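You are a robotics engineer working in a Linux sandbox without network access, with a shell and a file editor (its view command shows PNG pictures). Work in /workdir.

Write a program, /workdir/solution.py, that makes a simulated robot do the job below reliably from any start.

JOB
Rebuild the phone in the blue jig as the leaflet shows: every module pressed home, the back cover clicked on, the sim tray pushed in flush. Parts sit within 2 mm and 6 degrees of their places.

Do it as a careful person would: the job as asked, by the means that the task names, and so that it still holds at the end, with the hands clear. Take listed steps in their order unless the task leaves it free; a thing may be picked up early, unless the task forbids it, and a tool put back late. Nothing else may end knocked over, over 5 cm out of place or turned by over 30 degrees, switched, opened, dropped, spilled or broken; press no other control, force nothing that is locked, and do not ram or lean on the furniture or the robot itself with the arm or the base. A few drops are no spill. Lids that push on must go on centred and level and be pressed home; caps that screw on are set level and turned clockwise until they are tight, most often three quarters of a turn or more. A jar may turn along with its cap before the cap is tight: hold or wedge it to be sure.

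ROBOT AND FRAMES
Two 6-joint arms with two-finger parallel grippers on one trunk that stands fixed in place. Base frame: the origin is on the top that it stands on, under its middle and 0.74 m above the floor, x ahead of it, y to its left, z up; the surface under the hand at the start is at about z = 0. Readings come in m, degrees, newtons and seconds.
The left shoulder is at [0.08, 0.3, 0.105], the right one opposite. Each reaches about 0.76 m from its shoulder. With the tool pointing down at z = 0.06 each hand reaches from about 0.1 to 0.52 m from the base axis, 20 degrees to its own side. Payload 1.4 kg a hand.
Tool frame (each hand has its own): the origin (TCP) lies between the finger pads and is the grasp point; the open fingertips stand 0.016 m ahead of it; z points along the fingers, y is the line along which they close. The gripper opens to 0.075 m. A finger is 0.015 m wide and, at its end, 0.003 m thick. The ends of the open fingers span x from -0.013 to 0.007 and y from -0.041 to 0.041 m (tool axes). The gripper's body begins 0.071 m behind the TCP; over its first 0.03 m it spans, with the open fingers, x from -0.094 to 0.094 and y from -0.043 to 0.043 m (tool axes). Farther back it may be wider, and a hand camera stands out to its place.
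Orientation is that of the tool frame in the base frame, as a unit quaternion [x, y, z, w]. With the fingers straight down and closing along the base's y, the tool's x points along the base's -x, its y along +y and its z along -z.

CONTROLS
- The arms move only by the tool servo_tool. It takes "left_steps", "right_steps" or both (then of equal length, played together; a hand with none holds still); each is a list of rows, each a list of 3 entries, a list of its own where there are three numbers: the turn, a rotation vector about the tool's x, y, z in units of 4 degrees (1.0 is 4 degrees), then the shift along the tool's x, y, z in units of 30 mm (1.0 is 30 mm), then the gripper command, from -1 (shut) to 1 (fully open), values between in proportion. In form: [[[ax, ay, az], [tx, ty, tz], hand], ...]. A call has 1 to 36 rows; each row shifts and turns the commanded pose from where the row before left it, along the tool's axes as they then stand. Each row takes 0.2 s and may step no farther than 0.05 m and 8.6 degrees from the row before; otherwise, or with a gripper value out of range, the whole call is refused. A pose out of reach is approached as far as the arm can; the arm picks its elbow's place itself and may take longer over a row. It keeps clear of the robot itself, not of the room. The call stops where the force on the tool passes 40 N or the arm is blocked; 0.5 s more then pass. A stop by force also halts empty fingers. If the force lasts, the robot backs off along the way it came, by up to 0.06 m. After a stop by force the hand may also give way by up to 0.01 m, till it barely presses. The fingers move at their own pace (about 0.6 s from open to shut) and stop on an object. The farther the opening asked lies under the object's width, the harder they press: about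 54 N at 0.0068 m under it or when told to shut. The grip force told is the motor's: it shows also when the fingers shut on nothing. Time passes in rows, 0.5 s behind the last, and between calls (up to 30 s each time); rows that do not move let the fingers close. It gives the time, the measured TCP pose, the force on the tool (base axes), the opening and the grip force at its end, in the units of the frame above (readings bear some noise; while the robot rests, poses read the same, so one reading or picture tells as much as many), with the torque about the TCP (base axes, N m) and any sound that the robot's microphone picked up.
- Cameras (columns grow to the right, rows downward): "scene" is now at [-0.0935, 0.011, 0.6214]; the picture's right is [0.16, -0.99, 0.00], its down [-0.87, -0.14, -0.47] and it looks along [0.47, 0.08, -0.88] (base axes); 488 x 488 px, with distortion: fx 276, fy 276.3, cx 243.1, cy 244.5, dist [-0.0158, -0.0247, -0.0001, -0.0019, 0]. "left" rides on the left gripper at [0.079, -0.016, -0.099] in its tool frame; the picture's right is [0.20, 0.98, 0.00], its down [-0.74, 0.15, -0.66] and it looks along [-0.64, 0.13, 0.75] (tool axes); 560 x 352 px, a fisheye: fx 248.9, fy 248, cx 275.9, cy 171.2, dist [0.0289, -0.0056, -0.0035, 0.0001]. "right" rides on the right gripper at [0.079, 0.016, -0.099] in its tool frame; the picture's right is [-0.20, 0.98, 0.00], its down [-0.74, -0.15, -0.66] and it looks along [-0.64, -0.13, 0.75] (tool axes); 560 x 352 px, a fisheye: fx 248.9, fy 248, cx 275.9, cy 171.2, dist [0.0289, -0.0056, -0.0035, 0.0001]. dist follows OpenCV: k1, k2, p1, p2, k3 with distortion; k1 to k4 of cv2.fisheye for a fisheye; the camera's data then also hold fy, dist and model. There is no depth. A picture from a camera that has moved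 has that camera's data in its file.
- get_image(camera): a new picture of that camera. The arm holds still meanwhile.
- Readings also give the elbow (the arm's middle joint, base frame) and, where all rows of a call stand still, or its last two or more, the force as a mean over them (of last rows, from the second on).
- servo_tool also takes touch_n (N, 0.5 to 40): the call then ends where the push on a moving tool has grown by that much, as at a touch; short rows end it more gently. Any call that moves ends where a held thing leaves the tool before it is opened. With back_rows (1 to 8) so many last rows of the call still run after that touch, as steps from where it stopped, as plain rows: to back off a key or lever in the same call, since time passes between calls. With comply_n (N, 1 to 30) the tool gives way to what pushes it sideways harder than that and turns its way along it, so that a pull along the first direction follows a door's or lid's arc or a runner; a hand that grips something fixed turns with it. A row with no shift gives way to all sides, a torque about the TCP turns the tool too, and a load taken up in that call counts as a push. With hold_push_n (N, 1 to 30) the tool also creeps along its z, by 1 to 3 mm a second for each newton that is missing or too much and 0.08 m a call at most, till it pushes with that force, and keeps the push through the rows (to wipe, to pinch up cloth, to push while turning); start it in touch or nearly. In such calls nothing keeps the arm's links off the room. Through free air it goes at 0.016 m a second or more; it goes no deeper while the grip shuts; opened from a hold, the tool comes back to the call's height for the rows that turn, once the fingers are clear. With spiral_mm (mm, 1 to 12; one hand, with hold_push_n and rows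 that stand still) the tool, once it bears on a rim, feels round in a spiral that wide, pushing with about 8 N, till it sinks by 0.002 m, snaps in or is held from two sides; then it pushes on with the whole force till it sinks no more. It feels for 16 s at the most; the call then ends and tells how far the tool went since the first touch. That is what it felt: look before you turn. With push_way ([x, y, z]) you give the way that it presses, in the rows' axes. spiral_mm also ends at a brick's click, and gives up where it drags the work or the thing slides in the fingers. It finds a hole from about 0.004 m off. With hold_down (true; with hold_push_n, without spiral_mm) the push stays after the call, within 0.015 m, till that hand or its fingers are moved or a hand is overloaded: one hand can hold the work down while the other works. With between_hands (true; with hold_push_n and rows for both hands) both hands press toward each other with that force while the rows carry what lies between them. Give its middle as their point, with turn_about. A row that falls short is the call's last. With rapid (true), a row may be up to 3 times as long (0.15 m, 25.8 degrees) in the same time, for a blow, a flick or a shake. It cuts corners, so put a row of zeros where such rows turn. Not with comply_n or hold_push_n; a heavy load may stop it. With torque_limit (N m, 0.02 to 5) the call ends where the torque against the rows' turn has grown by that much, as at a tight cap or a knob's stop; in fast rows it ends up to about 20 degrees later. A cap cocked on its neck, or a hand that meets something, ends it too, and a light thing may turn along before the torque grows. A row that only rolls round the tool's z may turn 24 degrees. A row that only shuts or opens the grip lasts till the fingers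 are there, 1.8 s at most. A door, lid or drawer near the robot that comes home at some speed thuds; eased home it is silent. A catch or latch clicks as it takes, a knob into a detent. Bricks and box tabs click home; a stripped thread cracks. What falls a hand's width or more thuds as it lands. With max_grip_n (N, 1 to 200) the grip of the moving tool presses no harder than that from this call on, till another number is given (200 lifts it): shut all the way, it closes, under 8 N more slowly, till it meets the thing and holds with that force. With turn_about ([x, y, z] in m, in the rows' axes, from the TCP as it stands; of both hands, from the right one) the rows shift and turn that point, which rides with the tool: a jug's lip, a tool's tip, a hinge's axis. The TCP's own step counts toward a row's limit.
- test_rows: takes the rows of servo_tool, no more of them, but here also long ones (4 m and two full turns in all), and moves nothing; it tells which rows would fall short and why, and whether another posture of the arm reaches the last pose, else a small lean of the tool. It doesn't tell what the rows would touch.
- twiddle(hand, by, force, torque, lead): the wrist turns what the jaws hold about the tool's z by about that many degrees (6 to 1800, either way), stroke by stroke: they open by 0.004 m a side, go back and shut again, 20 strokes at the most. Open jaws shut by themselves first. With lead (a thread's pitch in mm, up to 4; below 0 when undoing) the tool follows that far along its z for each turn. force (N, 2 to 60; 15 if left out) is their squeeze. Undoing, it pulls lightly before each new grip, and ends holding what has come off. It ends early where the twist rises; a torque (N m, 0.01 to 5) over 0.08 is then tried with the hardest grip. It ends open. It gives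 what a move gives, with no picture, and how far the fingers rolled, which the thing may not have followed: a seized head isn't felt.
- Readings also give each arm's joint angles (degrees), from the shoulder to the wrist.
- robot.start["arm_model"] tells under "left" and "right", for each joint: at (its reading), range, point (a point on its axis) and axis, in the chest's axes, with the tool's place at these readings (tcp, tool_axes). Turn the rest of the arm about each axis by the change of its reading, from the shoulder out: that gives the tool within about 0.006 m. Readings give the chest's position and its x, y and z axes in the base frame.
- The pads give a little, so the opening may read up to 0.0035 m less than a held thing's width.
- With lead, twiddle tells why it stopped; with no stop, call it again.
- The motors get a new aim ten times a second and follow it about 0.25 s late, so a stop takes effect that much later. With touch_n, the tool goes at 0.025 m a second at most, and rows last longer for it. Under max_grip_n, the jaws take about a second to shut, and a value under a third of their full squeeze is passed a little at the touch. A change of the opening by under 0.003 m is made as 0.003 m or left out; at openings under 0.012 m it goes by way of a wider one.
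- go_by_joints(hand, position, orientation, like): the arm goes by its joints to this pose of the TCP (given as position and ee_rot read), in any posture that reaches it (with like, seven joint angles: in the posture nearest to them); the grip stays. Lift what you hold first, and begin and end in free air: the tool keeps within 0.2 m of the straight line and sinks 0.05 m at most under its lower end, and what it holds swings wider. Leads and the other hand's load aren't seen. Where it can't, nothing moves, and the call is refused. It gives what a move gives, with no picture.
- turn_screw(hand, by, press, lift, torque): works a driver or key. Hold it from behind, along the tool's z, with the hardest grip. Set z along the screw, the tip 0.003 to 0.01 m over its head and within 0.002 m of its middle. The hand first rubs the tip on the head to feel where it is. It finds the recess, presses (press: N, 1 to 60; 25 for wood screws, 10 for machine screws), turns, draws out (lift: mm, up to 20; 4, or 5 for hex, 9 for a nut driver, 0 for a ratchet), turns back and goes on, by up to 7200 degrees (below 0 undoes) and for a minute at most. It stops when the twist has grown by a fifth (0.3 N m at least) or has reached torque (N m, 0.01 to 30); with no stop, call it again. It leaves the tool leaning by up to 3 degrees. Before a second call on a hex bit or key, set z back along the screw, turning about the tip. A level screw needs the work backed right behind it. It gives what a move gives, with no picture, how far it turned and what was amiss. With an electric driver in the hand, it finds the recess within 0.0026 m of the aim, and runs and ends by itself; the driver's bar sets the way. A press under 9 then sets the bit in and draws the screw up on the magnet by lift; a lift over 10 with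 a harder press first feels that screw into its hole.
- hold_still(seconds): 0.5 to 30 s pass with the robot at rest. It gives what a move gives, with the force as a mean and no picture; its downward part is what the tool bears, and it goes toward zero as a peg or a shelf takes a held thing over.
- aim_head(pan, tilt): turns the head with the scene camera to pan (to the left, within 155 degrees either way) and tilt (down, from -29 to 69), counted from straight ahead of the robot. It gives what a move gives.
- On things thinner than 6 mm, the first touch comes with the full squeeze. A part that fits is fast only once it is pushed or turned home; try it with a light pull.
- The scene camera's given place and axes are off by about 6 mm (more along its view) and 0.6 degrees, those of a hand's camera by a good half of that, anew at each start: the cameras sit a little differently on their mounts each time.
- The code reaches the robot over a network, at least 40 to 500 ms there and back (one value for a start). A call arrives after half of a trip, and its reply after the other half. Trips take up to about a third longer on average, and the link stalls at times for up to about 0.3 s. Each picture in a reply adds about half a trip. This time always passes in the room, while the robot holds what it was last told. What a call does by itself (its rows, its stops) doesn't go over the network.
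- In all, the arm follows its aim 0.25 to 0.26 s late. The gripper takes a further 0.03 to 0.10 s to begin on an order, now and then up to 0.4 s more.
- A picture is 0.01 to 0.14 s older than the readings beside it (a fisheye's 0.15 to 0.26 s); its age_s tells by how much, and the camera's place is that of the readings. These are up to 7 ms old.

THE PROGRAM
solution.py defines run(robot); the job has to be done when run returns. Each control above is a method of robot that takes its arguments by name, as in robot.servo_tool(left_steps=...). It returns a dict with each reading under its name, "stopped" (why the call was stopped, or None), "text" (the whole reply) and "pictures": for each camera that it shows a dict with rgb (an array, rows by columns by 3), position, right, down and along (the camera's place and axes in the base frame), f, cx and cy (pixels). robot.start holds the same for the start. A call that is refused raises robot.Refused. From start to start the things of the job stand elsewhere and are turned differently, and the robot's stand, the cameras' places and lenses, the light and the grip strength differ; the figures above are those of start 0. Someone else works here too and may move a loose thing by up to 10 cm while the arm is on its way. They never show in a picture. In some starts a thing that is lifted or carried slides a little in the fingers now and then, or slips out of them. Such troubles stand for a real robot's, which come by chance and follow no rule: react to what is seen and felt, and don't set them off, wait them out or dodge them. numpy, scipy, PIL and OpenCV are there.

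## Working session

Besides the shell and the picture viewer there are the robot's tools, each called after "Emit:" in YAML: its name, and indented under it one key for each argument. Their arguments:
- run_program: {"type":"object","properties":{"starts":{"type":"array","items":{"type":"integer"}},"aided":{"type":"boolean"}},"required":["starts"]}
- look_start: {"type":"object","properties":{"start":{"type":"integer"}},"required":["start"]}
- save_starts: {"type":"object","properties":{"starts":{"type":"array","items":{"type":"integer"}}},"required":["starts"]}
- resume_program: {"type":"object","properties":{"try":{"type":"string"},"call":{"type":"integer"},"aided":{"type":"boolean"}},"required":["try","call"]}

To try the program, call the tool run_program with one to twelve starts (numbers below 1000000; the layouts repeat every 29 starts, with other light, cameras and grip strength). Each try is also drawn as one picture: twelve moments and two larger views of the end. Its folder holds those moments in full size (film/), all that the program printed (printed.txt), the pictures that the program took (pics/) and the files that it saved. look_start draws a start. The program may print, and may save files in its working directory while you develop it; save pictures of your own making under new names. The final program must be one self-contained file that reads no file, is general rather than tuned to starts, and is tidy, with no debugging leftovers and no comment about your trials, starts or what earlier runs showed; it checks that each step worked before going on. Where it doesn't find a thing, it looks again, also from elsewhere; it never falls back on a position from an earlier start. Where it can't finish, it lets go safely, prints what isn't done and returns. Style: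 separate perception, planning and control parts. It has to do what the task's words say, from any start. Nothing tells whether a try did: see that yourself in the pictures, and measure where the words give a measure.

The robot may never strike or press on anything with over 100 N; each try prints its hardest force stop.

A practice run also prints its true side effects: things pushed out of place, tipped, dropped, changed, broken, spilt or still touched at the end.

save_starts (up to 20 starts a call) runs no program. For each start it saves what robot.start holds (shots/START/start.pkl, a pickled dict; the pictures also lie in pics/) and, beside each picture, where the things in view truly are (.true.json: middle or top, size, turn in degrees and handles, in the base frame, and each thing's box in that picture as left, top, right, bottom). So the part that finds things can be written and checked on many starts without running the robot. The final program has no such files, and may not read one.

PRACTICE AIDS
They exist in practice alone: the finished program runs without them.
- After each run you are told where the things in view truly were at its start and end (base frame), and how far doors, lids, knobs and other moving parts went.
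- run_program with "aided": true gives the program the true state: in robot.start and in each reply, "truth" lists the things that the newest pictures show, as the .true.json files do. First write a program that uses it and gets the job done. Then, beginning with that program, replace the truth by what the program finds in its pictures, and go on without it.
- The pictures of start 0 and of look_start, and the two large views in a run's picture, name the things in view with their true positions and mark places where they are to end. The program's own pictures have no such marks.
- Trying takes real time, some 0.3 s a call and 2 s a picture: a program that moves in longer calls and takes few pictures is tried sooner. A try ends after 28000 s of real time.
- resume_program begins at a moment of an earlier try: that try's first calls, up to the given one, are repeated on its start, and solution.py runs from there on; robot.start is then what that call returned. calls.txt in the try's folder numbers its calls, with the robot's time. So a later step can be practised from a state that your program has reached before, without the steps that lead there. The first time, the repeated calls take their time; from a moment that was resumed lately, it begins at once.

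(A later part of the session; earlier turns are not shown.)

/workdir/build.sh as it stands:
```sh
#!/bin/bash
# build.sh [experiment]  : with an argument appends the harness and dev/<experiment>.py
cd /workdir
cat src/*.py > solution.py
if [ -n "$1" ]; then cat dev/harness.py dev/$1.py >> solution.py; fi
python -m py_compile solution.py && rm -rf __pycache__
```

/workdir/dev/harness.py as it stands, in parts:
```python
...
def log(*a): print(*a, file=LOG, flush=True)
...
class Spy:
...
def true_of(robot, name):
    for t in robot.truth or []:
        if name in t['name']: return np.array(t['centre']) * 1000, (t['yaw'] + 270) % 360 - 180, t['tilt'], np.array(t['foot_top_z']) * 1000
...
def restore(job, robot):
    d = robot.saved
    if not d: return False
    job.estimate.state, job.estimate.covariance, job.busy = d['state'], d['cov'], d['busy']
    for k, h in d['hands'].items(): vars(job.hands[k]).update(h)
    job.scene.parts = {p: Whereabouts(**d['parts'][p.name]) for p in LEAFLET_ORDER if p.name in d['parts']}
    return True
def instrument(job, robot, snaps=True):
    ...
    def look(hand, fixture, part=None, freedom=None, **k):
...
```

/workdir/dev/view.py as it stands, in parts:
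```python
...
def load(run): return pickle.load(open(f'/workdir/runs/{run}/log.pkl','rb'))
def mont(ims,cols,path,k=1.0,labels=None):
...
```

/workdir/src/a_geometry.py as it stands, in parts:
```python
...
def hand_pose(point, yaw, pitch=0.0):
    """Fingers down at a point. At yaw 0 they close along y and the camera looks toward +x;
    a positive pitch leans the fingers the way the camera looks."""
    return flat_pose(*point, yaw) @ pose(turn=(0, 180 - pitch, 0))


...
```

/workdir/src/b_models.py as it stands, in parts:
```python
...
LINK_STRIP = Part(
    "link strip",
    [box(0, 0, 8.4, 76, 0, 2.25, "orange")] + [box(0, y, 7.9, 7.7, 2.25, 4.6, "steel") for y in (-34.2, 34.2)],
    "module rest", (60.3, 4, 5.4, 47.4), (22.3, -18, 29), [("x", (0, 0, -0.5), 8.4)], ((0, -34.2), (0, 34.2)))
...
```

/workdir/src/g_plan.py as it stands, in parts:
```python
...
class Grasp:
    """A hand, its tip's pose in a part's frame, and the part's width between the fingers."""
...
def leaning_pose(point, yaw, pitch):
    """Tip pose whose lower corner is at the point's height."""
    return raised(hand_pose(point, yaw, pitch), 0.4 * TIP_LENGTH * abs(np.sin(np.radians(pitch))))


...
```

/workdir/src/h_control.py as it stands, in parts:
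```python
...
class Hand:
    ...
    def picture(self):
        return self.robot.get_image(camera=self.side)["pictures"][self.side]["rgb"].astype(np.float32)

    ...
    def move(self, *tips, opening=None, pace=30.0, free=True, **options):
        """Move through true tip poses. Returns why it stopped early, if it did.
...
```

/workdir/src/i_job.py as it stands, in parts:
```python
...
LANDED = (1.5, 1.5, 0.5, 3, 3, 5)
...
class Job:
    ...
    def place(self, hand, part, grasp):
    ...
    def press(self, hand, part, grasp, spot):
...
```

View /workdir/pics/a.png

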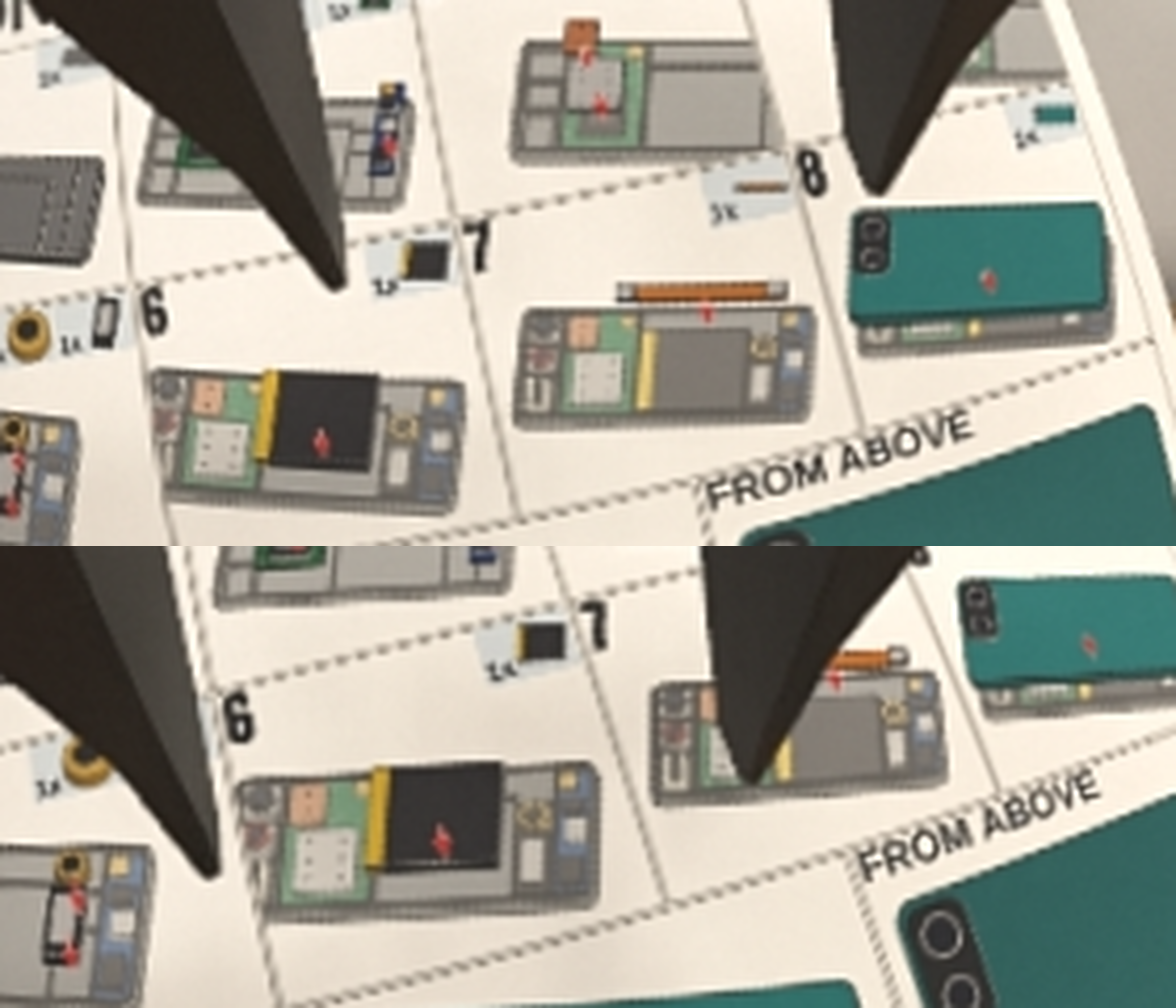

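```bash
cd /workdir; cat > dev/exp7.py <<'E'
def main(robot):
    job = Job(robot); instrument(job, robot); restore(job, robot); E = job.estimate; S = job.scene
    h = job.hands['right']; part = LINK_STRIP
    g = Grasp('right', leaning_pose((0, 0, -0.5), 90, -5), 8.4, 0)
    part.size[2] = 2.25
    job.press(h, part, g, (0, 0)); log('TRUE', true_of(robot, part.name))
    J = E.place('jig')
    for i, (p, yaw, pitch) in enumerate((((22, -30, 40), 90, -5), ((15, -55, 40), 0, 0), ((15, 18, 40), 0, 0), ((30, -55, 40), 0, 35), ((30, 18, 40), 0, 35), ((22, -55, 38), 90, 30))):
        try:
            h.move(J @ hand_pose(p, yaw, pitch), opening=75); S.look(h, 'jig', part, LANDED)
        except Trouble as t: log(t)
    h.move(hand_pose((350, -60, 110), 0, 20))
    for p, pitch in (((440, -20, 110), 60), ((470, -20, 100), 75), ((480, 0, 110), 60)):
        try: h.move(hand_pose(p, 0, pitch), touch_n=8); h.picture()
        except Trouble as t: log(t)
E
echo "015_start1 625" > dev/resume.txt; ./build.sh exp7; python - <<'E'
import sys; sys.path.insert(0,'/workdir/dev')
import json
for f in ('005','007','009','014','016'):
    j=json.load(open('/workdir/runs/003_start1/pics/%s_right.json'%f)); print(j['position'],j['along'])
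E
```

```text
[0.3411, -0.0997, 0.2581] [0.9687, -0.0014, -0.2484]
[0.3421, -0.0003, 0.2476] [0.9654, -0.0015, -0.2607]
[0.3423, 0.0002, 0.2484] [0.9668, -0.0001, -0.2558]
[0.344, -0.0008, 0.1829] [0.9699, -0.0001, -0.2436]
[0.342, 0.0715, 0.1662] [0.9619, -0.0048, -0.2735]
```

```bash
cd /workdir; python - <<'E'
s=open('dev/exp7.py').read(); s=s[:s.index("    h.move(hand_pose((350")]; open('dev/exp7.py','w').write(s)
E
./build.sh exp7
```

```text
(no output)
```

Emit:
resume_program:
  try: "015_start1"
  call: 625
  aided: true

```text
start 1: the program ran to its end; ended at 818 s after 32 calls; force stops 0; side effects: none; picture: runs/016_start1/film.png
truly, at the start (base frame, m): earpiece middle [0.404, 0.253, 0.017], turned -88.0 degrees; vibration motor middle [0.353, -0.192, 0.017], turned -74.0 degrees; phone battery middle [0.288, -0.184, 0.017], turned -74.0 degrees; loaded sim tray middle [0.347, 0.225, 0.015], turned -88.0 degrees; main board middle [0.299, 0.282, 0.016], turned -88.0 degrees; shield plate middle [0.29, 0.224, 0.015], turned -88.0 degrees; radio shield middle [0.406, 0.215, 0.015], turned -88.0 degrees; large camera middle [0.361, 0.29, 0.018], turned -88.0 degrees; small camera middle [0.403, 0.291, 0.018], turned -88.0 degrees; port board middle [0.307, -0.247, 0.016], turned -74.0 degrees; loudspeaker middle [0.364, -0.231, 0.017], turned -74.0 degrees; link strip middle [0.395, -0.174, 0.017], turned -74.0 degrees; back cover middle [0.416, 0.036, 0.004], turned -89.0 degrees; board rest middle [0.344, 0.253, 0.008], turned -88.0 degrees; thumb nut middle [0.418, 0.39, 0.015], turned 90.0 degrees; beeper middle [0.362, 0.394, 0.014], turned -90.0 degrees
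truly, at the end (base frame, m): earpiece middle [0.301, 0.074, 0.028], turned -90.0 degrees; vibration motor middle [0.324, -0.024, 0.028], turned -82.0 degrees; phone battery middle [0.312, 0.007, 0.028], turned -90.0 degrees; loaded sim tray middle [0.347, 0.225, 0.015], turned -88.0 degrees; main board middle [0.318, 0.049, 0.029], turned -90.0 degrees; shield plate middle [0.308, 0.049, 0.031], turned -89.0 degrees; radio shield middle [0.333, 0.057, 0.031], turned -92.0 degrees; large camera middle [0.336, 0.074, 0.028], turned -92.0 degrees; small camera middle [0.32, 0.074, 0.028], turned -92.0 degrees; port board middle [0.318, -0.037, 0.027], turned -90.0 degrees; loudspeaker middle [0.304, -0.024, 0.028], turned -90.0 degrees; link strip middle [0.34, 0.002, 0.032], turned -85.0 degrees; back cover middle [0.416, 0.036, 0.004], turned -89.0 degrees; open phone frame middle [0.318, 0.02, 0.026], turned -90.0 degrees; socket clamp middle [0.272, 0.408, 0.016], turned -90.0 degrees; coin battery middle [0.332, 0.394, 0.016], turned -90.0 degrees
```

```bash
cd /workdir; grep -v "^   #" runs/016_start1/log.txt | cut -c1-200; grep heard runs/016_start1/log.txt; python - <<'E'
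import sys,glob; sys.path.insert(0,'/workdir/dev')
from view import *
import cv2
fs=sorted(glob.glob('/workdir/runs/016_start1/L*.png'))[1:]
ims=[cv2.imread(f)[...,::-1] for f in fs]
ims=[i[:,:i.shape[1]//2] for i in ims]
mont(ims,3,'/workdir/pics/a.png',0.85,[f[-7:-4] for f in fs])
E
```

```text
== @625 press  link strip right yaw 90 pitch 5 cost 0.0 
L176 jig m0.83 s1.0 jump [ 0.4  0.4 -0.3] tip [ 23.2 -17.2  35.3]
L177 jig m0.83 s1.0 jump [-0.1  0.1 -0.3] tip [ 22.6 -18.   35.1]
PRESS 0 tip [-0.2  0.3 -1.1  0.5 -0.2 -0.1] F [1.4 1.7 1.5] None
PRESS 30 tip [ 2.3  1.4  3.2  0.6  2.1 -0.5] F [ 0.1  1.6 25.4] None
PRESS end tip [ 0.2  0.4 -1.4  1.1  0.6 -0.6]
L178 jig m0.85 s2.2 jump [0.4 0.3 0.4] tip [ 21.2 -18.7  39.7] | m0.91 e0.57 px1533 rel [ 0.2  0.3  0.4 -0.2 -2.8  2.6]
TRUE (array([340.,   2.,  32.]), 2.0, 1, array([28., 35.]))
L179 jig m0.87 s2.2 jump [ 0.1 -0.2  0.2] tip [ 22.3 -30.6  43. ] | m0.92 e0.47 px1612 rel [ 0.2  0.3  0.4 -0.4 -1.6  2.7]
L180 jig m0.89 s1.3 jump [ 0.  -0.1 -0. ] tip [ 15.6 -55.1  40.4] | m0.88 e0.54 px1364 rel [ 0.1  0.2  0.4  0.5 -0.6  3.3]
L181 jig m0.88 s2.4 jump [-0.4  0.1 -0.7] tip [14.8 17.9 41.7] | m0.87 e0.50 px1120 rel [-0.   0.1  0.4 -1.6  0.   2.3]
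L182 jig m0.85 s2.1 jump [0.2 0.1 0.1] tip [ 31.1 -54.2  41.9] | m0.87 e0.78 px1615 rel [-0.5  0.5  1.2 -2.8 -1.4  2.3]
L183 jig m0.82 s3.7 jump [ 1.3  0.1 -0.3] tip [29.2 17.7 39.5] | m0.85 e0.74 px1294 rel [-0.7  0.1  1.2 -0.9 -0.8  5.5]
L184 jig m0.72 s3.2 jump [ 0.2 -1.1  0.2] tip [ 22.  -57.2  39.2] | m0.91 e0.43 px909 rel [ 0.5 -0.8  1.4 -1.1 -1.8  5.4]
== @657 end
```

View /workdir/pics/a.png

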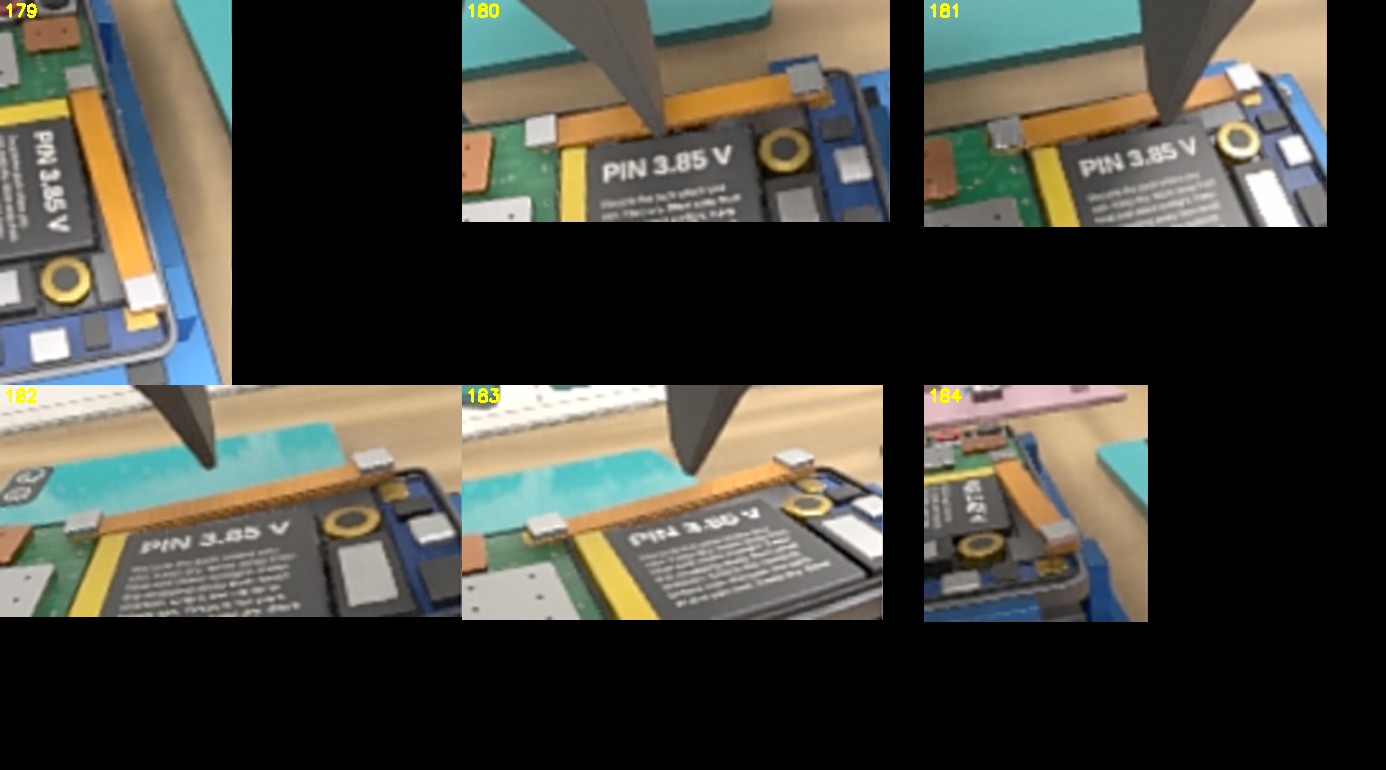

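```bash
cd /workdir; cat > dev/exp7.py <<'E'
def main(robot):
    job = Job(robot); instrument(job, robot); restore(job, robot); E = job.estimate; S = job.scene
    h = job.hands['right']; part = LINK_STRIP
    g = Grasp('right', leaning_pose((0, 0, -0.5), 90, -5), 8.4, 0)
    job.place(h, part, g); log('TRUE', true_of(robot, part.name))
    part.size[2] = 2.25
    g = Grasp('right', leaning_pose((0, 0, -0.5), 90, 0), 8.4, 0)
    job.press(h, part, g, (0, 0)); log('TRUE', true_of(robot, part.name))
    J = E.place('jig')
    for i, (p, yaw, pitch) in enumerate((((15, -35, 46), 0, 0), ((30, -35, 46), 0, 35), ((22, -55, 46), 90, 30))):
        h.move(J @ hand_pose(p, yaw, pitch), opening=75); S.look(h, 'jig', part, LANDED)
E
echo "015_start1 579" > dev/resume.txt; ./build.sh exp7
```

```text
(no output)
```

Emit:
resume_program:
  try: "015_start1"
  call: 579
  aided: true

```text
start 1: the program ran to its end; ended at 762 s after 35 calls; force stops 0; side effects: none; picture: runs/017_start1/film.png
truly, at the start (base frame, m): earpiece middle [0.404, 0.253, 0.017], turned -88.0 degrees; vibration motor middle [0.353, -0.192, 0.017], turned -74.0 degrees; phone battery middle [0.288, -0.184, 0.017], turned -74.0 degrees; loaded sim tray middle [0.347, 0.225, 0.015], turned -88.0 degrees; main board middle [0.299, 0.282, 0.016], turned -88.0 degrees; shield plate middle [0.29, 0.224, 0.015], turned -88.0 degrees; radio shield middle [0.406, 0.215, 0.015], turned -88.0 degrees; large camera middle [0.361, 0.29, 0.018], turned -88.0 degrees; small camera middle [0.403, 0.291, 0.018], turned -88.0 degrees; port board middle [0.307, -0.247, 0.016], turned -74.0 degrees; loudspeaker middle [0.364, -0.231, 0.017], turned -74.0 degrees; link strip middle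 [0.395, -0.174, 0.017], turned -74.0 degrees; back cover middle [0.416, 0.036, 0.004], turned -89.0 degrees; board rest middle [0.344, 0.253, 0.008], turned -88.0 degrees; thumb nut middle [0.418, 0.39, 0.015], turned 90.0 degrees; beeper middle [0.362, 0.394, 0.014], turned -90.0 degrees
truly, at the end (base frame, m): earpiece middle [0.301, 0.075, 0.028], turned -90.0 degrees; vibration motor middle [0.324, -0.024, 0.028], turned -82.0 degrees; phone battery middle [0.312, 0.007, 0.028], turned -90.0 degrees; loaded sim tray middle [0.347, 0.225, 0.015], turned -88.0 degrees; main board middle [0.318, 0.049, 0.029], turned -90.0 degrees; shield plate middle [0.308, 0.049, 0.031], turned -89.0 degrees; radio shield middle [0.333, 0.057, 0.031], turned -92.0 degrees; large camera middle [0.336, 0.075, 0.028], turned -92.0 degrees; small camera middle [0.32, 0.075, 0.028], turned -93.0 degrees; port board middle [0.318, -0.037, 0.027], turned -90.0 degrees; loudspeaker middle [0.304, -0.024, 0.028], turned -90.0 degrees; link strip middle [0.34, 0.002, 0.03], turned -90.0 degrees; back cover middle [0.416, 0.036, 0.004], turned -89.0 degrees; open phone frame middle [0.318, 0.02, 0.026], turned -90.0 degrees; socket clamp middle [0.272, 0.408, 0.016], turned -90.0 degrees; coin battery middle [0.332, 0.394, 0.016], turned -90.0 degrees
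```

```bash
cd /workdir; R=$(ls -d runs/* | tail -1); grep -v "^   #" $R/log.txt | cut -c1-200; grep heard $R/log.txt
```

```text
== @579 place  link strip right yaw 90 pitch 5 cost 0.0
L167 jig m0.88 s2.9 jump [-0.4  0.3 -0.1] tip [ 22.5 -15.8  47.5] | m0.93 e0.49 px901 rel [ 0.3  1.5 18.  -0.3 -0.   0.5] grip [0.1 0.7 0.4]
drop 2.532261631711684 hover 5.032261631711684
L168 jig m0.88 s2.4 jump [ 0.4 -0.6 -0.1] tip [ 23.  -17.7  37. ] | m0.92 e0.51 px903 rel [ 0.7 -0.5  7.6 -0.1 -0.4  0.3] grip [0.1 0.8 0.4]
L169 jig m0.87 s1.0 jump [ 0.1 -0.3 -0.1] tip [ 22.9 -17.4  33.5] | m0.92 e0.60 px900 rel [ 0.7 -0.2  4.1  0.   0.5 -0.4] grip [-0.1  0.8  0.4]
L170 jig m0.87 s1.2 jump [0.  0.5 0. ] tip [ 22.  -16.7  34.4] | m0.94 e0.48 px900 rel [-0.1  0.5  5.  -0.1  0.3 -0. ] grip [-0.2  0.8  0.4]
L171 jig m0.87 s1.2 jump [ 0.1 -0.3 -0.2] tip [ 21.6 -17.   31.8] | m0.94 e0.46 px893 rel [-0.4  0.2  2.4 -0.1  0.6 -0.1] grip [-0.3  0.8  0.4]
landed [-0.4   0.16 -0.11]
L172 jig m0.88 s1.0 jump [ 0.3 -0.4  0. ] tip [ 20.5 -17.7  44.4] | m0.94 e0.59 px1256 rel [ 0.5 -0.4  1.2 -0.6 -0.3 -0.4]
TRUE (array([340.,   2.,  31.]), 0.0, 0, array([29., 34.]))
== @595 press  link strip right yaw 90 pitch -0 cost 0.0 
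L173 jig m0.89 s1.5 jump [-0.   0.1 -0.3] tip [ 21.8 -17.9  35.2]
PRESS 0 tip [-0.2 -0.8 -0.3  0.1  0.   0. ] F [0.6 1.1 2.7] None
PRESS 14 tip [ 1.5 -0.7  1.9  0.1  0.7  0.1] F [-2.5 -1.3 12.7] snap
PRESS end tip [ 0.9 -1.3  0.9  0.3  0.4  0.1]
L174 jig m0.87 s1.1 jump [-0.3  0.5  0.1] tip [ 23.4 -17.9  44.5] | m0.94 e0.54 px1394 rel [ 0.3 -0.7  0.6 -1.1 -2.3 -0.6]
TRUE (array([340.,   2.,  30.]), 0.0, 0, array([27., 32.]))
L175 jig m0.90 s2.2 jump [ 0.4 -0.2 -0.2] tip [ 15.4 -35.   47.1] | m0.90 e0.51 px1205 rel [-0.6  0.   0.3  0.4 -0.9 -0.5]
L176 jig m0.85 s2.1 jump [ 0.4 -0.4  0.1] tip [ 29.9 -34.4  47.1] | m0.87 e0.82 px1222 rel [-0.9  0.5 -0.3 -2.4 -2.1 -4.2]
L177 jig m0.75 s2.6 jump [ 0.3 -0.7  0.2] tip [ 22.7 -56.8  46.4] | m0.80 e0.26 px684 rel [-0.7  0.9 -0.5 -0.3  1.5 -2.5]
== @614 end
   #604 servo right rows 3  t=744.2 F=[-2.5, -1.3, 12.7] op=0.2 gf=0.0 NOTE ['heard: snap']
```

```bash
cd /workdir
sed -n '/== @439/,/== @497/p;/== @335/,/== @371/p;/== @148/,/== @205/p' runs/015_start1/log.txt | grep -v "^   #" | sed 's/jump \[[^]]*\] //' | cut -c1-150 | awk 'NR<=9 || (NR>=24 && NR<=33) || NR>=47' | head -42
```

```text
== @148 place  shield plate left yaw 0 pitch -0 cost 0.0
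L45 jig m0.90 s2.1 tip [-11.2  27.5  47.6] | m0.77 e0.44 px918 rel [-1.1 -1.8 18.9 -0.2  0.8  0.4] grip [-0.2 -0.  -0.7]
drop 1.2 hover 3.7
L46 jig m0.91 s1.0 tip [-11.9  29.4  36.5] | m0.75 e0.53 px922 rel [-1.8  0.1  7.8  0.1  1.2 -0.2] grip [-0.1 -0.  -0.7]
L47 jig m0.90 s2.6 tip [-10.   29.2  32.5] | m0.61 e0.48 px929 rel [-0.  -0.1  3.6  0.3 -0.9 -0.2] grip [-0.1 -0.  -0.7]
L48 jig m0.91 s1.5 tip [-10.2  29.   31.4] | m0.81 e0.36 px926 rel [-0.4 -0.3  2.7 -0.3 -3.5  0.1] grip [ 0.2 -0.  -0.8]
landed [-0.38 -0.34  1.43]
L49 jig m0.91 s1.7 tip [-10.   29.   32.3] | m0.79 e0.46 px926 rel [-0.3 -0.4  3.5  0.1 -0.9  0.1] grip [ 0.3  0.1 -0.8]
L50 jig m0.91 s1.0 tip [-10.1  29.2  31.7] | m0.78 e0.43 px924 rel [-0.3 -0.2  3.   0.1 -0.4 -0.2] grip [ 0.2  0.1 -0.8]
== @335 place  large camera left yaw 0 pitch -0 cost 0.0
L97 jig m0.88 s1.4 tip [16.9 54.5 47.4] | m0.86 e0.74 px386 rel [-1.3 -0.5 20.3 -0.2  1.1  0.1] grip [-0.5 -0.1  2.6]
drop 5.1856934654844835 hover 7.899999999999999
L98 jig m0.89 s1.5 tip [18.4 54.6 40. ] | m0.85 e0.52 px388 rel [ 0.3 -0.5 12.8 -0.2  1.   0.1] grip [-0.5 -0.1  2.6]
L99 jig m0.88 s1.1 tip [18.5 55.5 34.7] | m0.80 e0.42 px378 rel [ 0.6  0.4  7.5  0.1 -0.4  0.2] grip [-0.7 -0.   2.6]
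L100 jig m0.88 s1.5 tip [18.  55.3 35.7] | m0.80 e0.43 px381 rel [ 0.1  0.2  8.5 -0.  -0.8 -0.3] grip [-0.7 -0.   2.6]
L101 jig m0.89 s1.0 tip [18.9 55.5 31.7] | m0.81 e0.29 px357 rel [ 0.9  0.4  4.5  0.  -0.1  0.1] grip [-0.6 -0.   2.6]
landed [ 0.93  0.47 -0.73]
L102 jig m0.88 s0.5 tip [18.1 55.  35.4] | m0.82 e0.39 px385 rel [ 0.2 -0.2  8.2 -0.3 -0.3  0.2] grip [-0.7  0.   2.6]
L103 jig m0.88 s2.0 tip [17.9 54.9 30.5] | m0.80 e0.36 px319 rel [ 0.  -0.   3.2 -0.3 -0.6  0. ] grip [-0.7 -0.1  2.6]
== @439 place  loudspeaker right yaw 0 pitch -0 cost 1.3
L130 jig m0.90 s1.0 tip [-14.7 -43.8  48. ] | m0.87 e0.74 px524 rel [-1.1 -0.6 18.7 -0.   2.   0.3] grip [0.3 0.5 4. ]
drop 1.2 hover 7.100000000000001
L131 jig m0.89 s2.5 tip [-14.  -43.4  40.6] | m0.79 e0.45 px531 rel [-0.4 -0.4 11.3  0.2  0.7  0.9] grip [0.4 0.8 4. ]
L132 jig m0.89 s1.8 tip [-12.9 -43.9  36.7] | m0.75 e0.40 px548 rel [ 0.7 -1.2  7.3 -0.  -0.6  0.9] grip [0.4 1.  4. ]
L133 jig m0.89 s0.9 tip [-13.5 -42.9  36.2] | m0.70 e0.49 px549 rel [ 0.1 -0.5  6.8 -0.1 -0.4  0.7] grip [0.4 1.3 3.9]
L134 jig m0.89 s0.9 tip [-12.8 -42.7  32.4] | m0.60 e0.52 px496 rel [ 0.8 -0.3  3.1  0.1 -0.7  1.1] grip [0.4 1.3 3.9]
landed [ 0.78 -0.24  1.86]
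L135 jig m0.90 s1.2 tip [-13.8 -42.3  36. ] | m0.74 e0.54 px550 rel [-0.1  0.1  6.6 -0.1 -0.3  0.3] grip [0.3 1.2 3.9]
L136 jig m0.91 s2.7 tip [-13.4 -43.9  30.5] | m0.79 e0.38 px464 rel [-0.2 -1.6  1.1  0.1  0.4 -0.2] grip [0.7 1.3 3.9]
landed [-0.12 -1.57  0.01]
L137 jig m0.91 s1.2 tip [-13.6 -41.7  36.4] | m0.70 e0.48 px559 rel [ 0.1  0.6  7.1  0.1 -0.   0.6] grip [0.4 1.5 3.9]
L138 jig m0.90 s2.1 tip [-13.3 -43.8  30.1] | m0.77 e0.41 px450 rel [-0.1 -1.6  0.8 -0.3  0.1 -0.4] grip [0.8 1.4 3.9]
landed [-0.06 -1.55 -0.4 ]
L139 jig m0.90 s0.6 tip [-13.6 -42.7  35.2] | m0.68 e0.46 px559 rel [ 0.2 -0.5  5.9 -0.2 -1.   0.3] grip [0.3 1.5 3.9]
L140 jig m0.91 s0.4 tip [-13.6 -42.   36.7] | m0.73 e0.47 px559 rel [0.1 0.2 7.3 0.  0.2 0.4] grip [0.3 1.5 3.9]
L141 jig m0.89 s1.7 tip [-13.7 -43.7  30.4] | m0.78 e0.34 px486 rel [-0.7 -1.6  1.2 -0.4  0.5 -0.4] grip [0.9 1.5 3.9]
landed [-0.55 -1.58 -0.11]
L142 jig m0.89 s0.6 tip [-13.3 -42.6  35.5] | m0.68 e0.45 px561 rel [ 0.4 -0.5  6.2 -0.4  0.3  0.3] grip [0.4 1.5 3.9]
L143 jig m0.89 s0.7 tip [-14.2 -43.5  31.2] | m0.82 e0.35 px490 rel [-0.8 -1.4  1.8 -0.1 -0.6 -0.2] grip [0.7 1.6 3.9]
landed [-0.81 -1.37  0.65]
L144 jig m0.90 s0.6 tip [-14.  -42.8  43. ] | m0.93 e0.44 px818 rel [-0.5  0.2  1.2  0.8 -1.7  0. ]
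== @497 press  loudspeaker right yaw 0 pitch -0 cost 1.3 
```

```bash
cd /workdir && ls && wc -l src/*.py dev/*.py && cat build.sh
```

```text
build.sh
dev
pics
runs
shots
solution.py
src
start0
   123 src/a_geometry.py
   144 src/b_models.py
   334 src/c_vision.py
    50 src/d_search.py
   139 src/e_estimate.py
    98 src/f_scene.py
    69 src/g_plan.py
   133 src/h_control.py
   152 src/i_job.py
    64 dev/calib.py
     6 dev/calls.py
    22 dev/core.py
    14 dev/cov.py
    33 dev/ex0.py
    50 dev/exp1.py
    39 dev/exp2.py
    31 dev/exp3.py
     4 dev/exp4.py
    28 dev/exp5.py
    25 dev/exp6.py
    11 dev/exp7.py
    54 dev/fing.py
    74 dev/harness.py
    39 dev/jigm.py
    42 dev/kin.py
    54 dev/mock.py
    48 dev/partm.py
     9 dev/t1.py
    20 dev/t10.py
    49 dev/t11.py
    40 dev/t12.py
    18 dev/t13.py
     7 dev/t14.py
     7 dev/t15.py
    17 dev/t16.py
    16 dev/t17.py
    20 dev/t18.py
    13 dev/t2.py
    23 dev/t20.py
    20 dev/t21.py
    27 dev/t22.py
    16 dev/t23.py
    19 dev/t24.py
    17 dev/t25.py
    12 dev/t26.py
    29 dev/t27.py
    22 dev/t28.py
    10 dev/t3.py
    17 dev/t4.py
    43 dev/t5.py
    27 dev/t6.py
     4 dev/t7.py
     5 dev/t8.py
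    11 dev/t9.py
    23 dev/view.py
  2421 total
#!/bin/bash
# build.sh [experiment]  : with an argument appends the harness and dev/<experiment>.py
cd /workdir
cat src/*.py > solution.py
if [ -n "$1" ]; then cat dev/harness.py dev/$1.py >> solution.py; fi
python -m py_compile solution.py && rm -rf __pycache__
```

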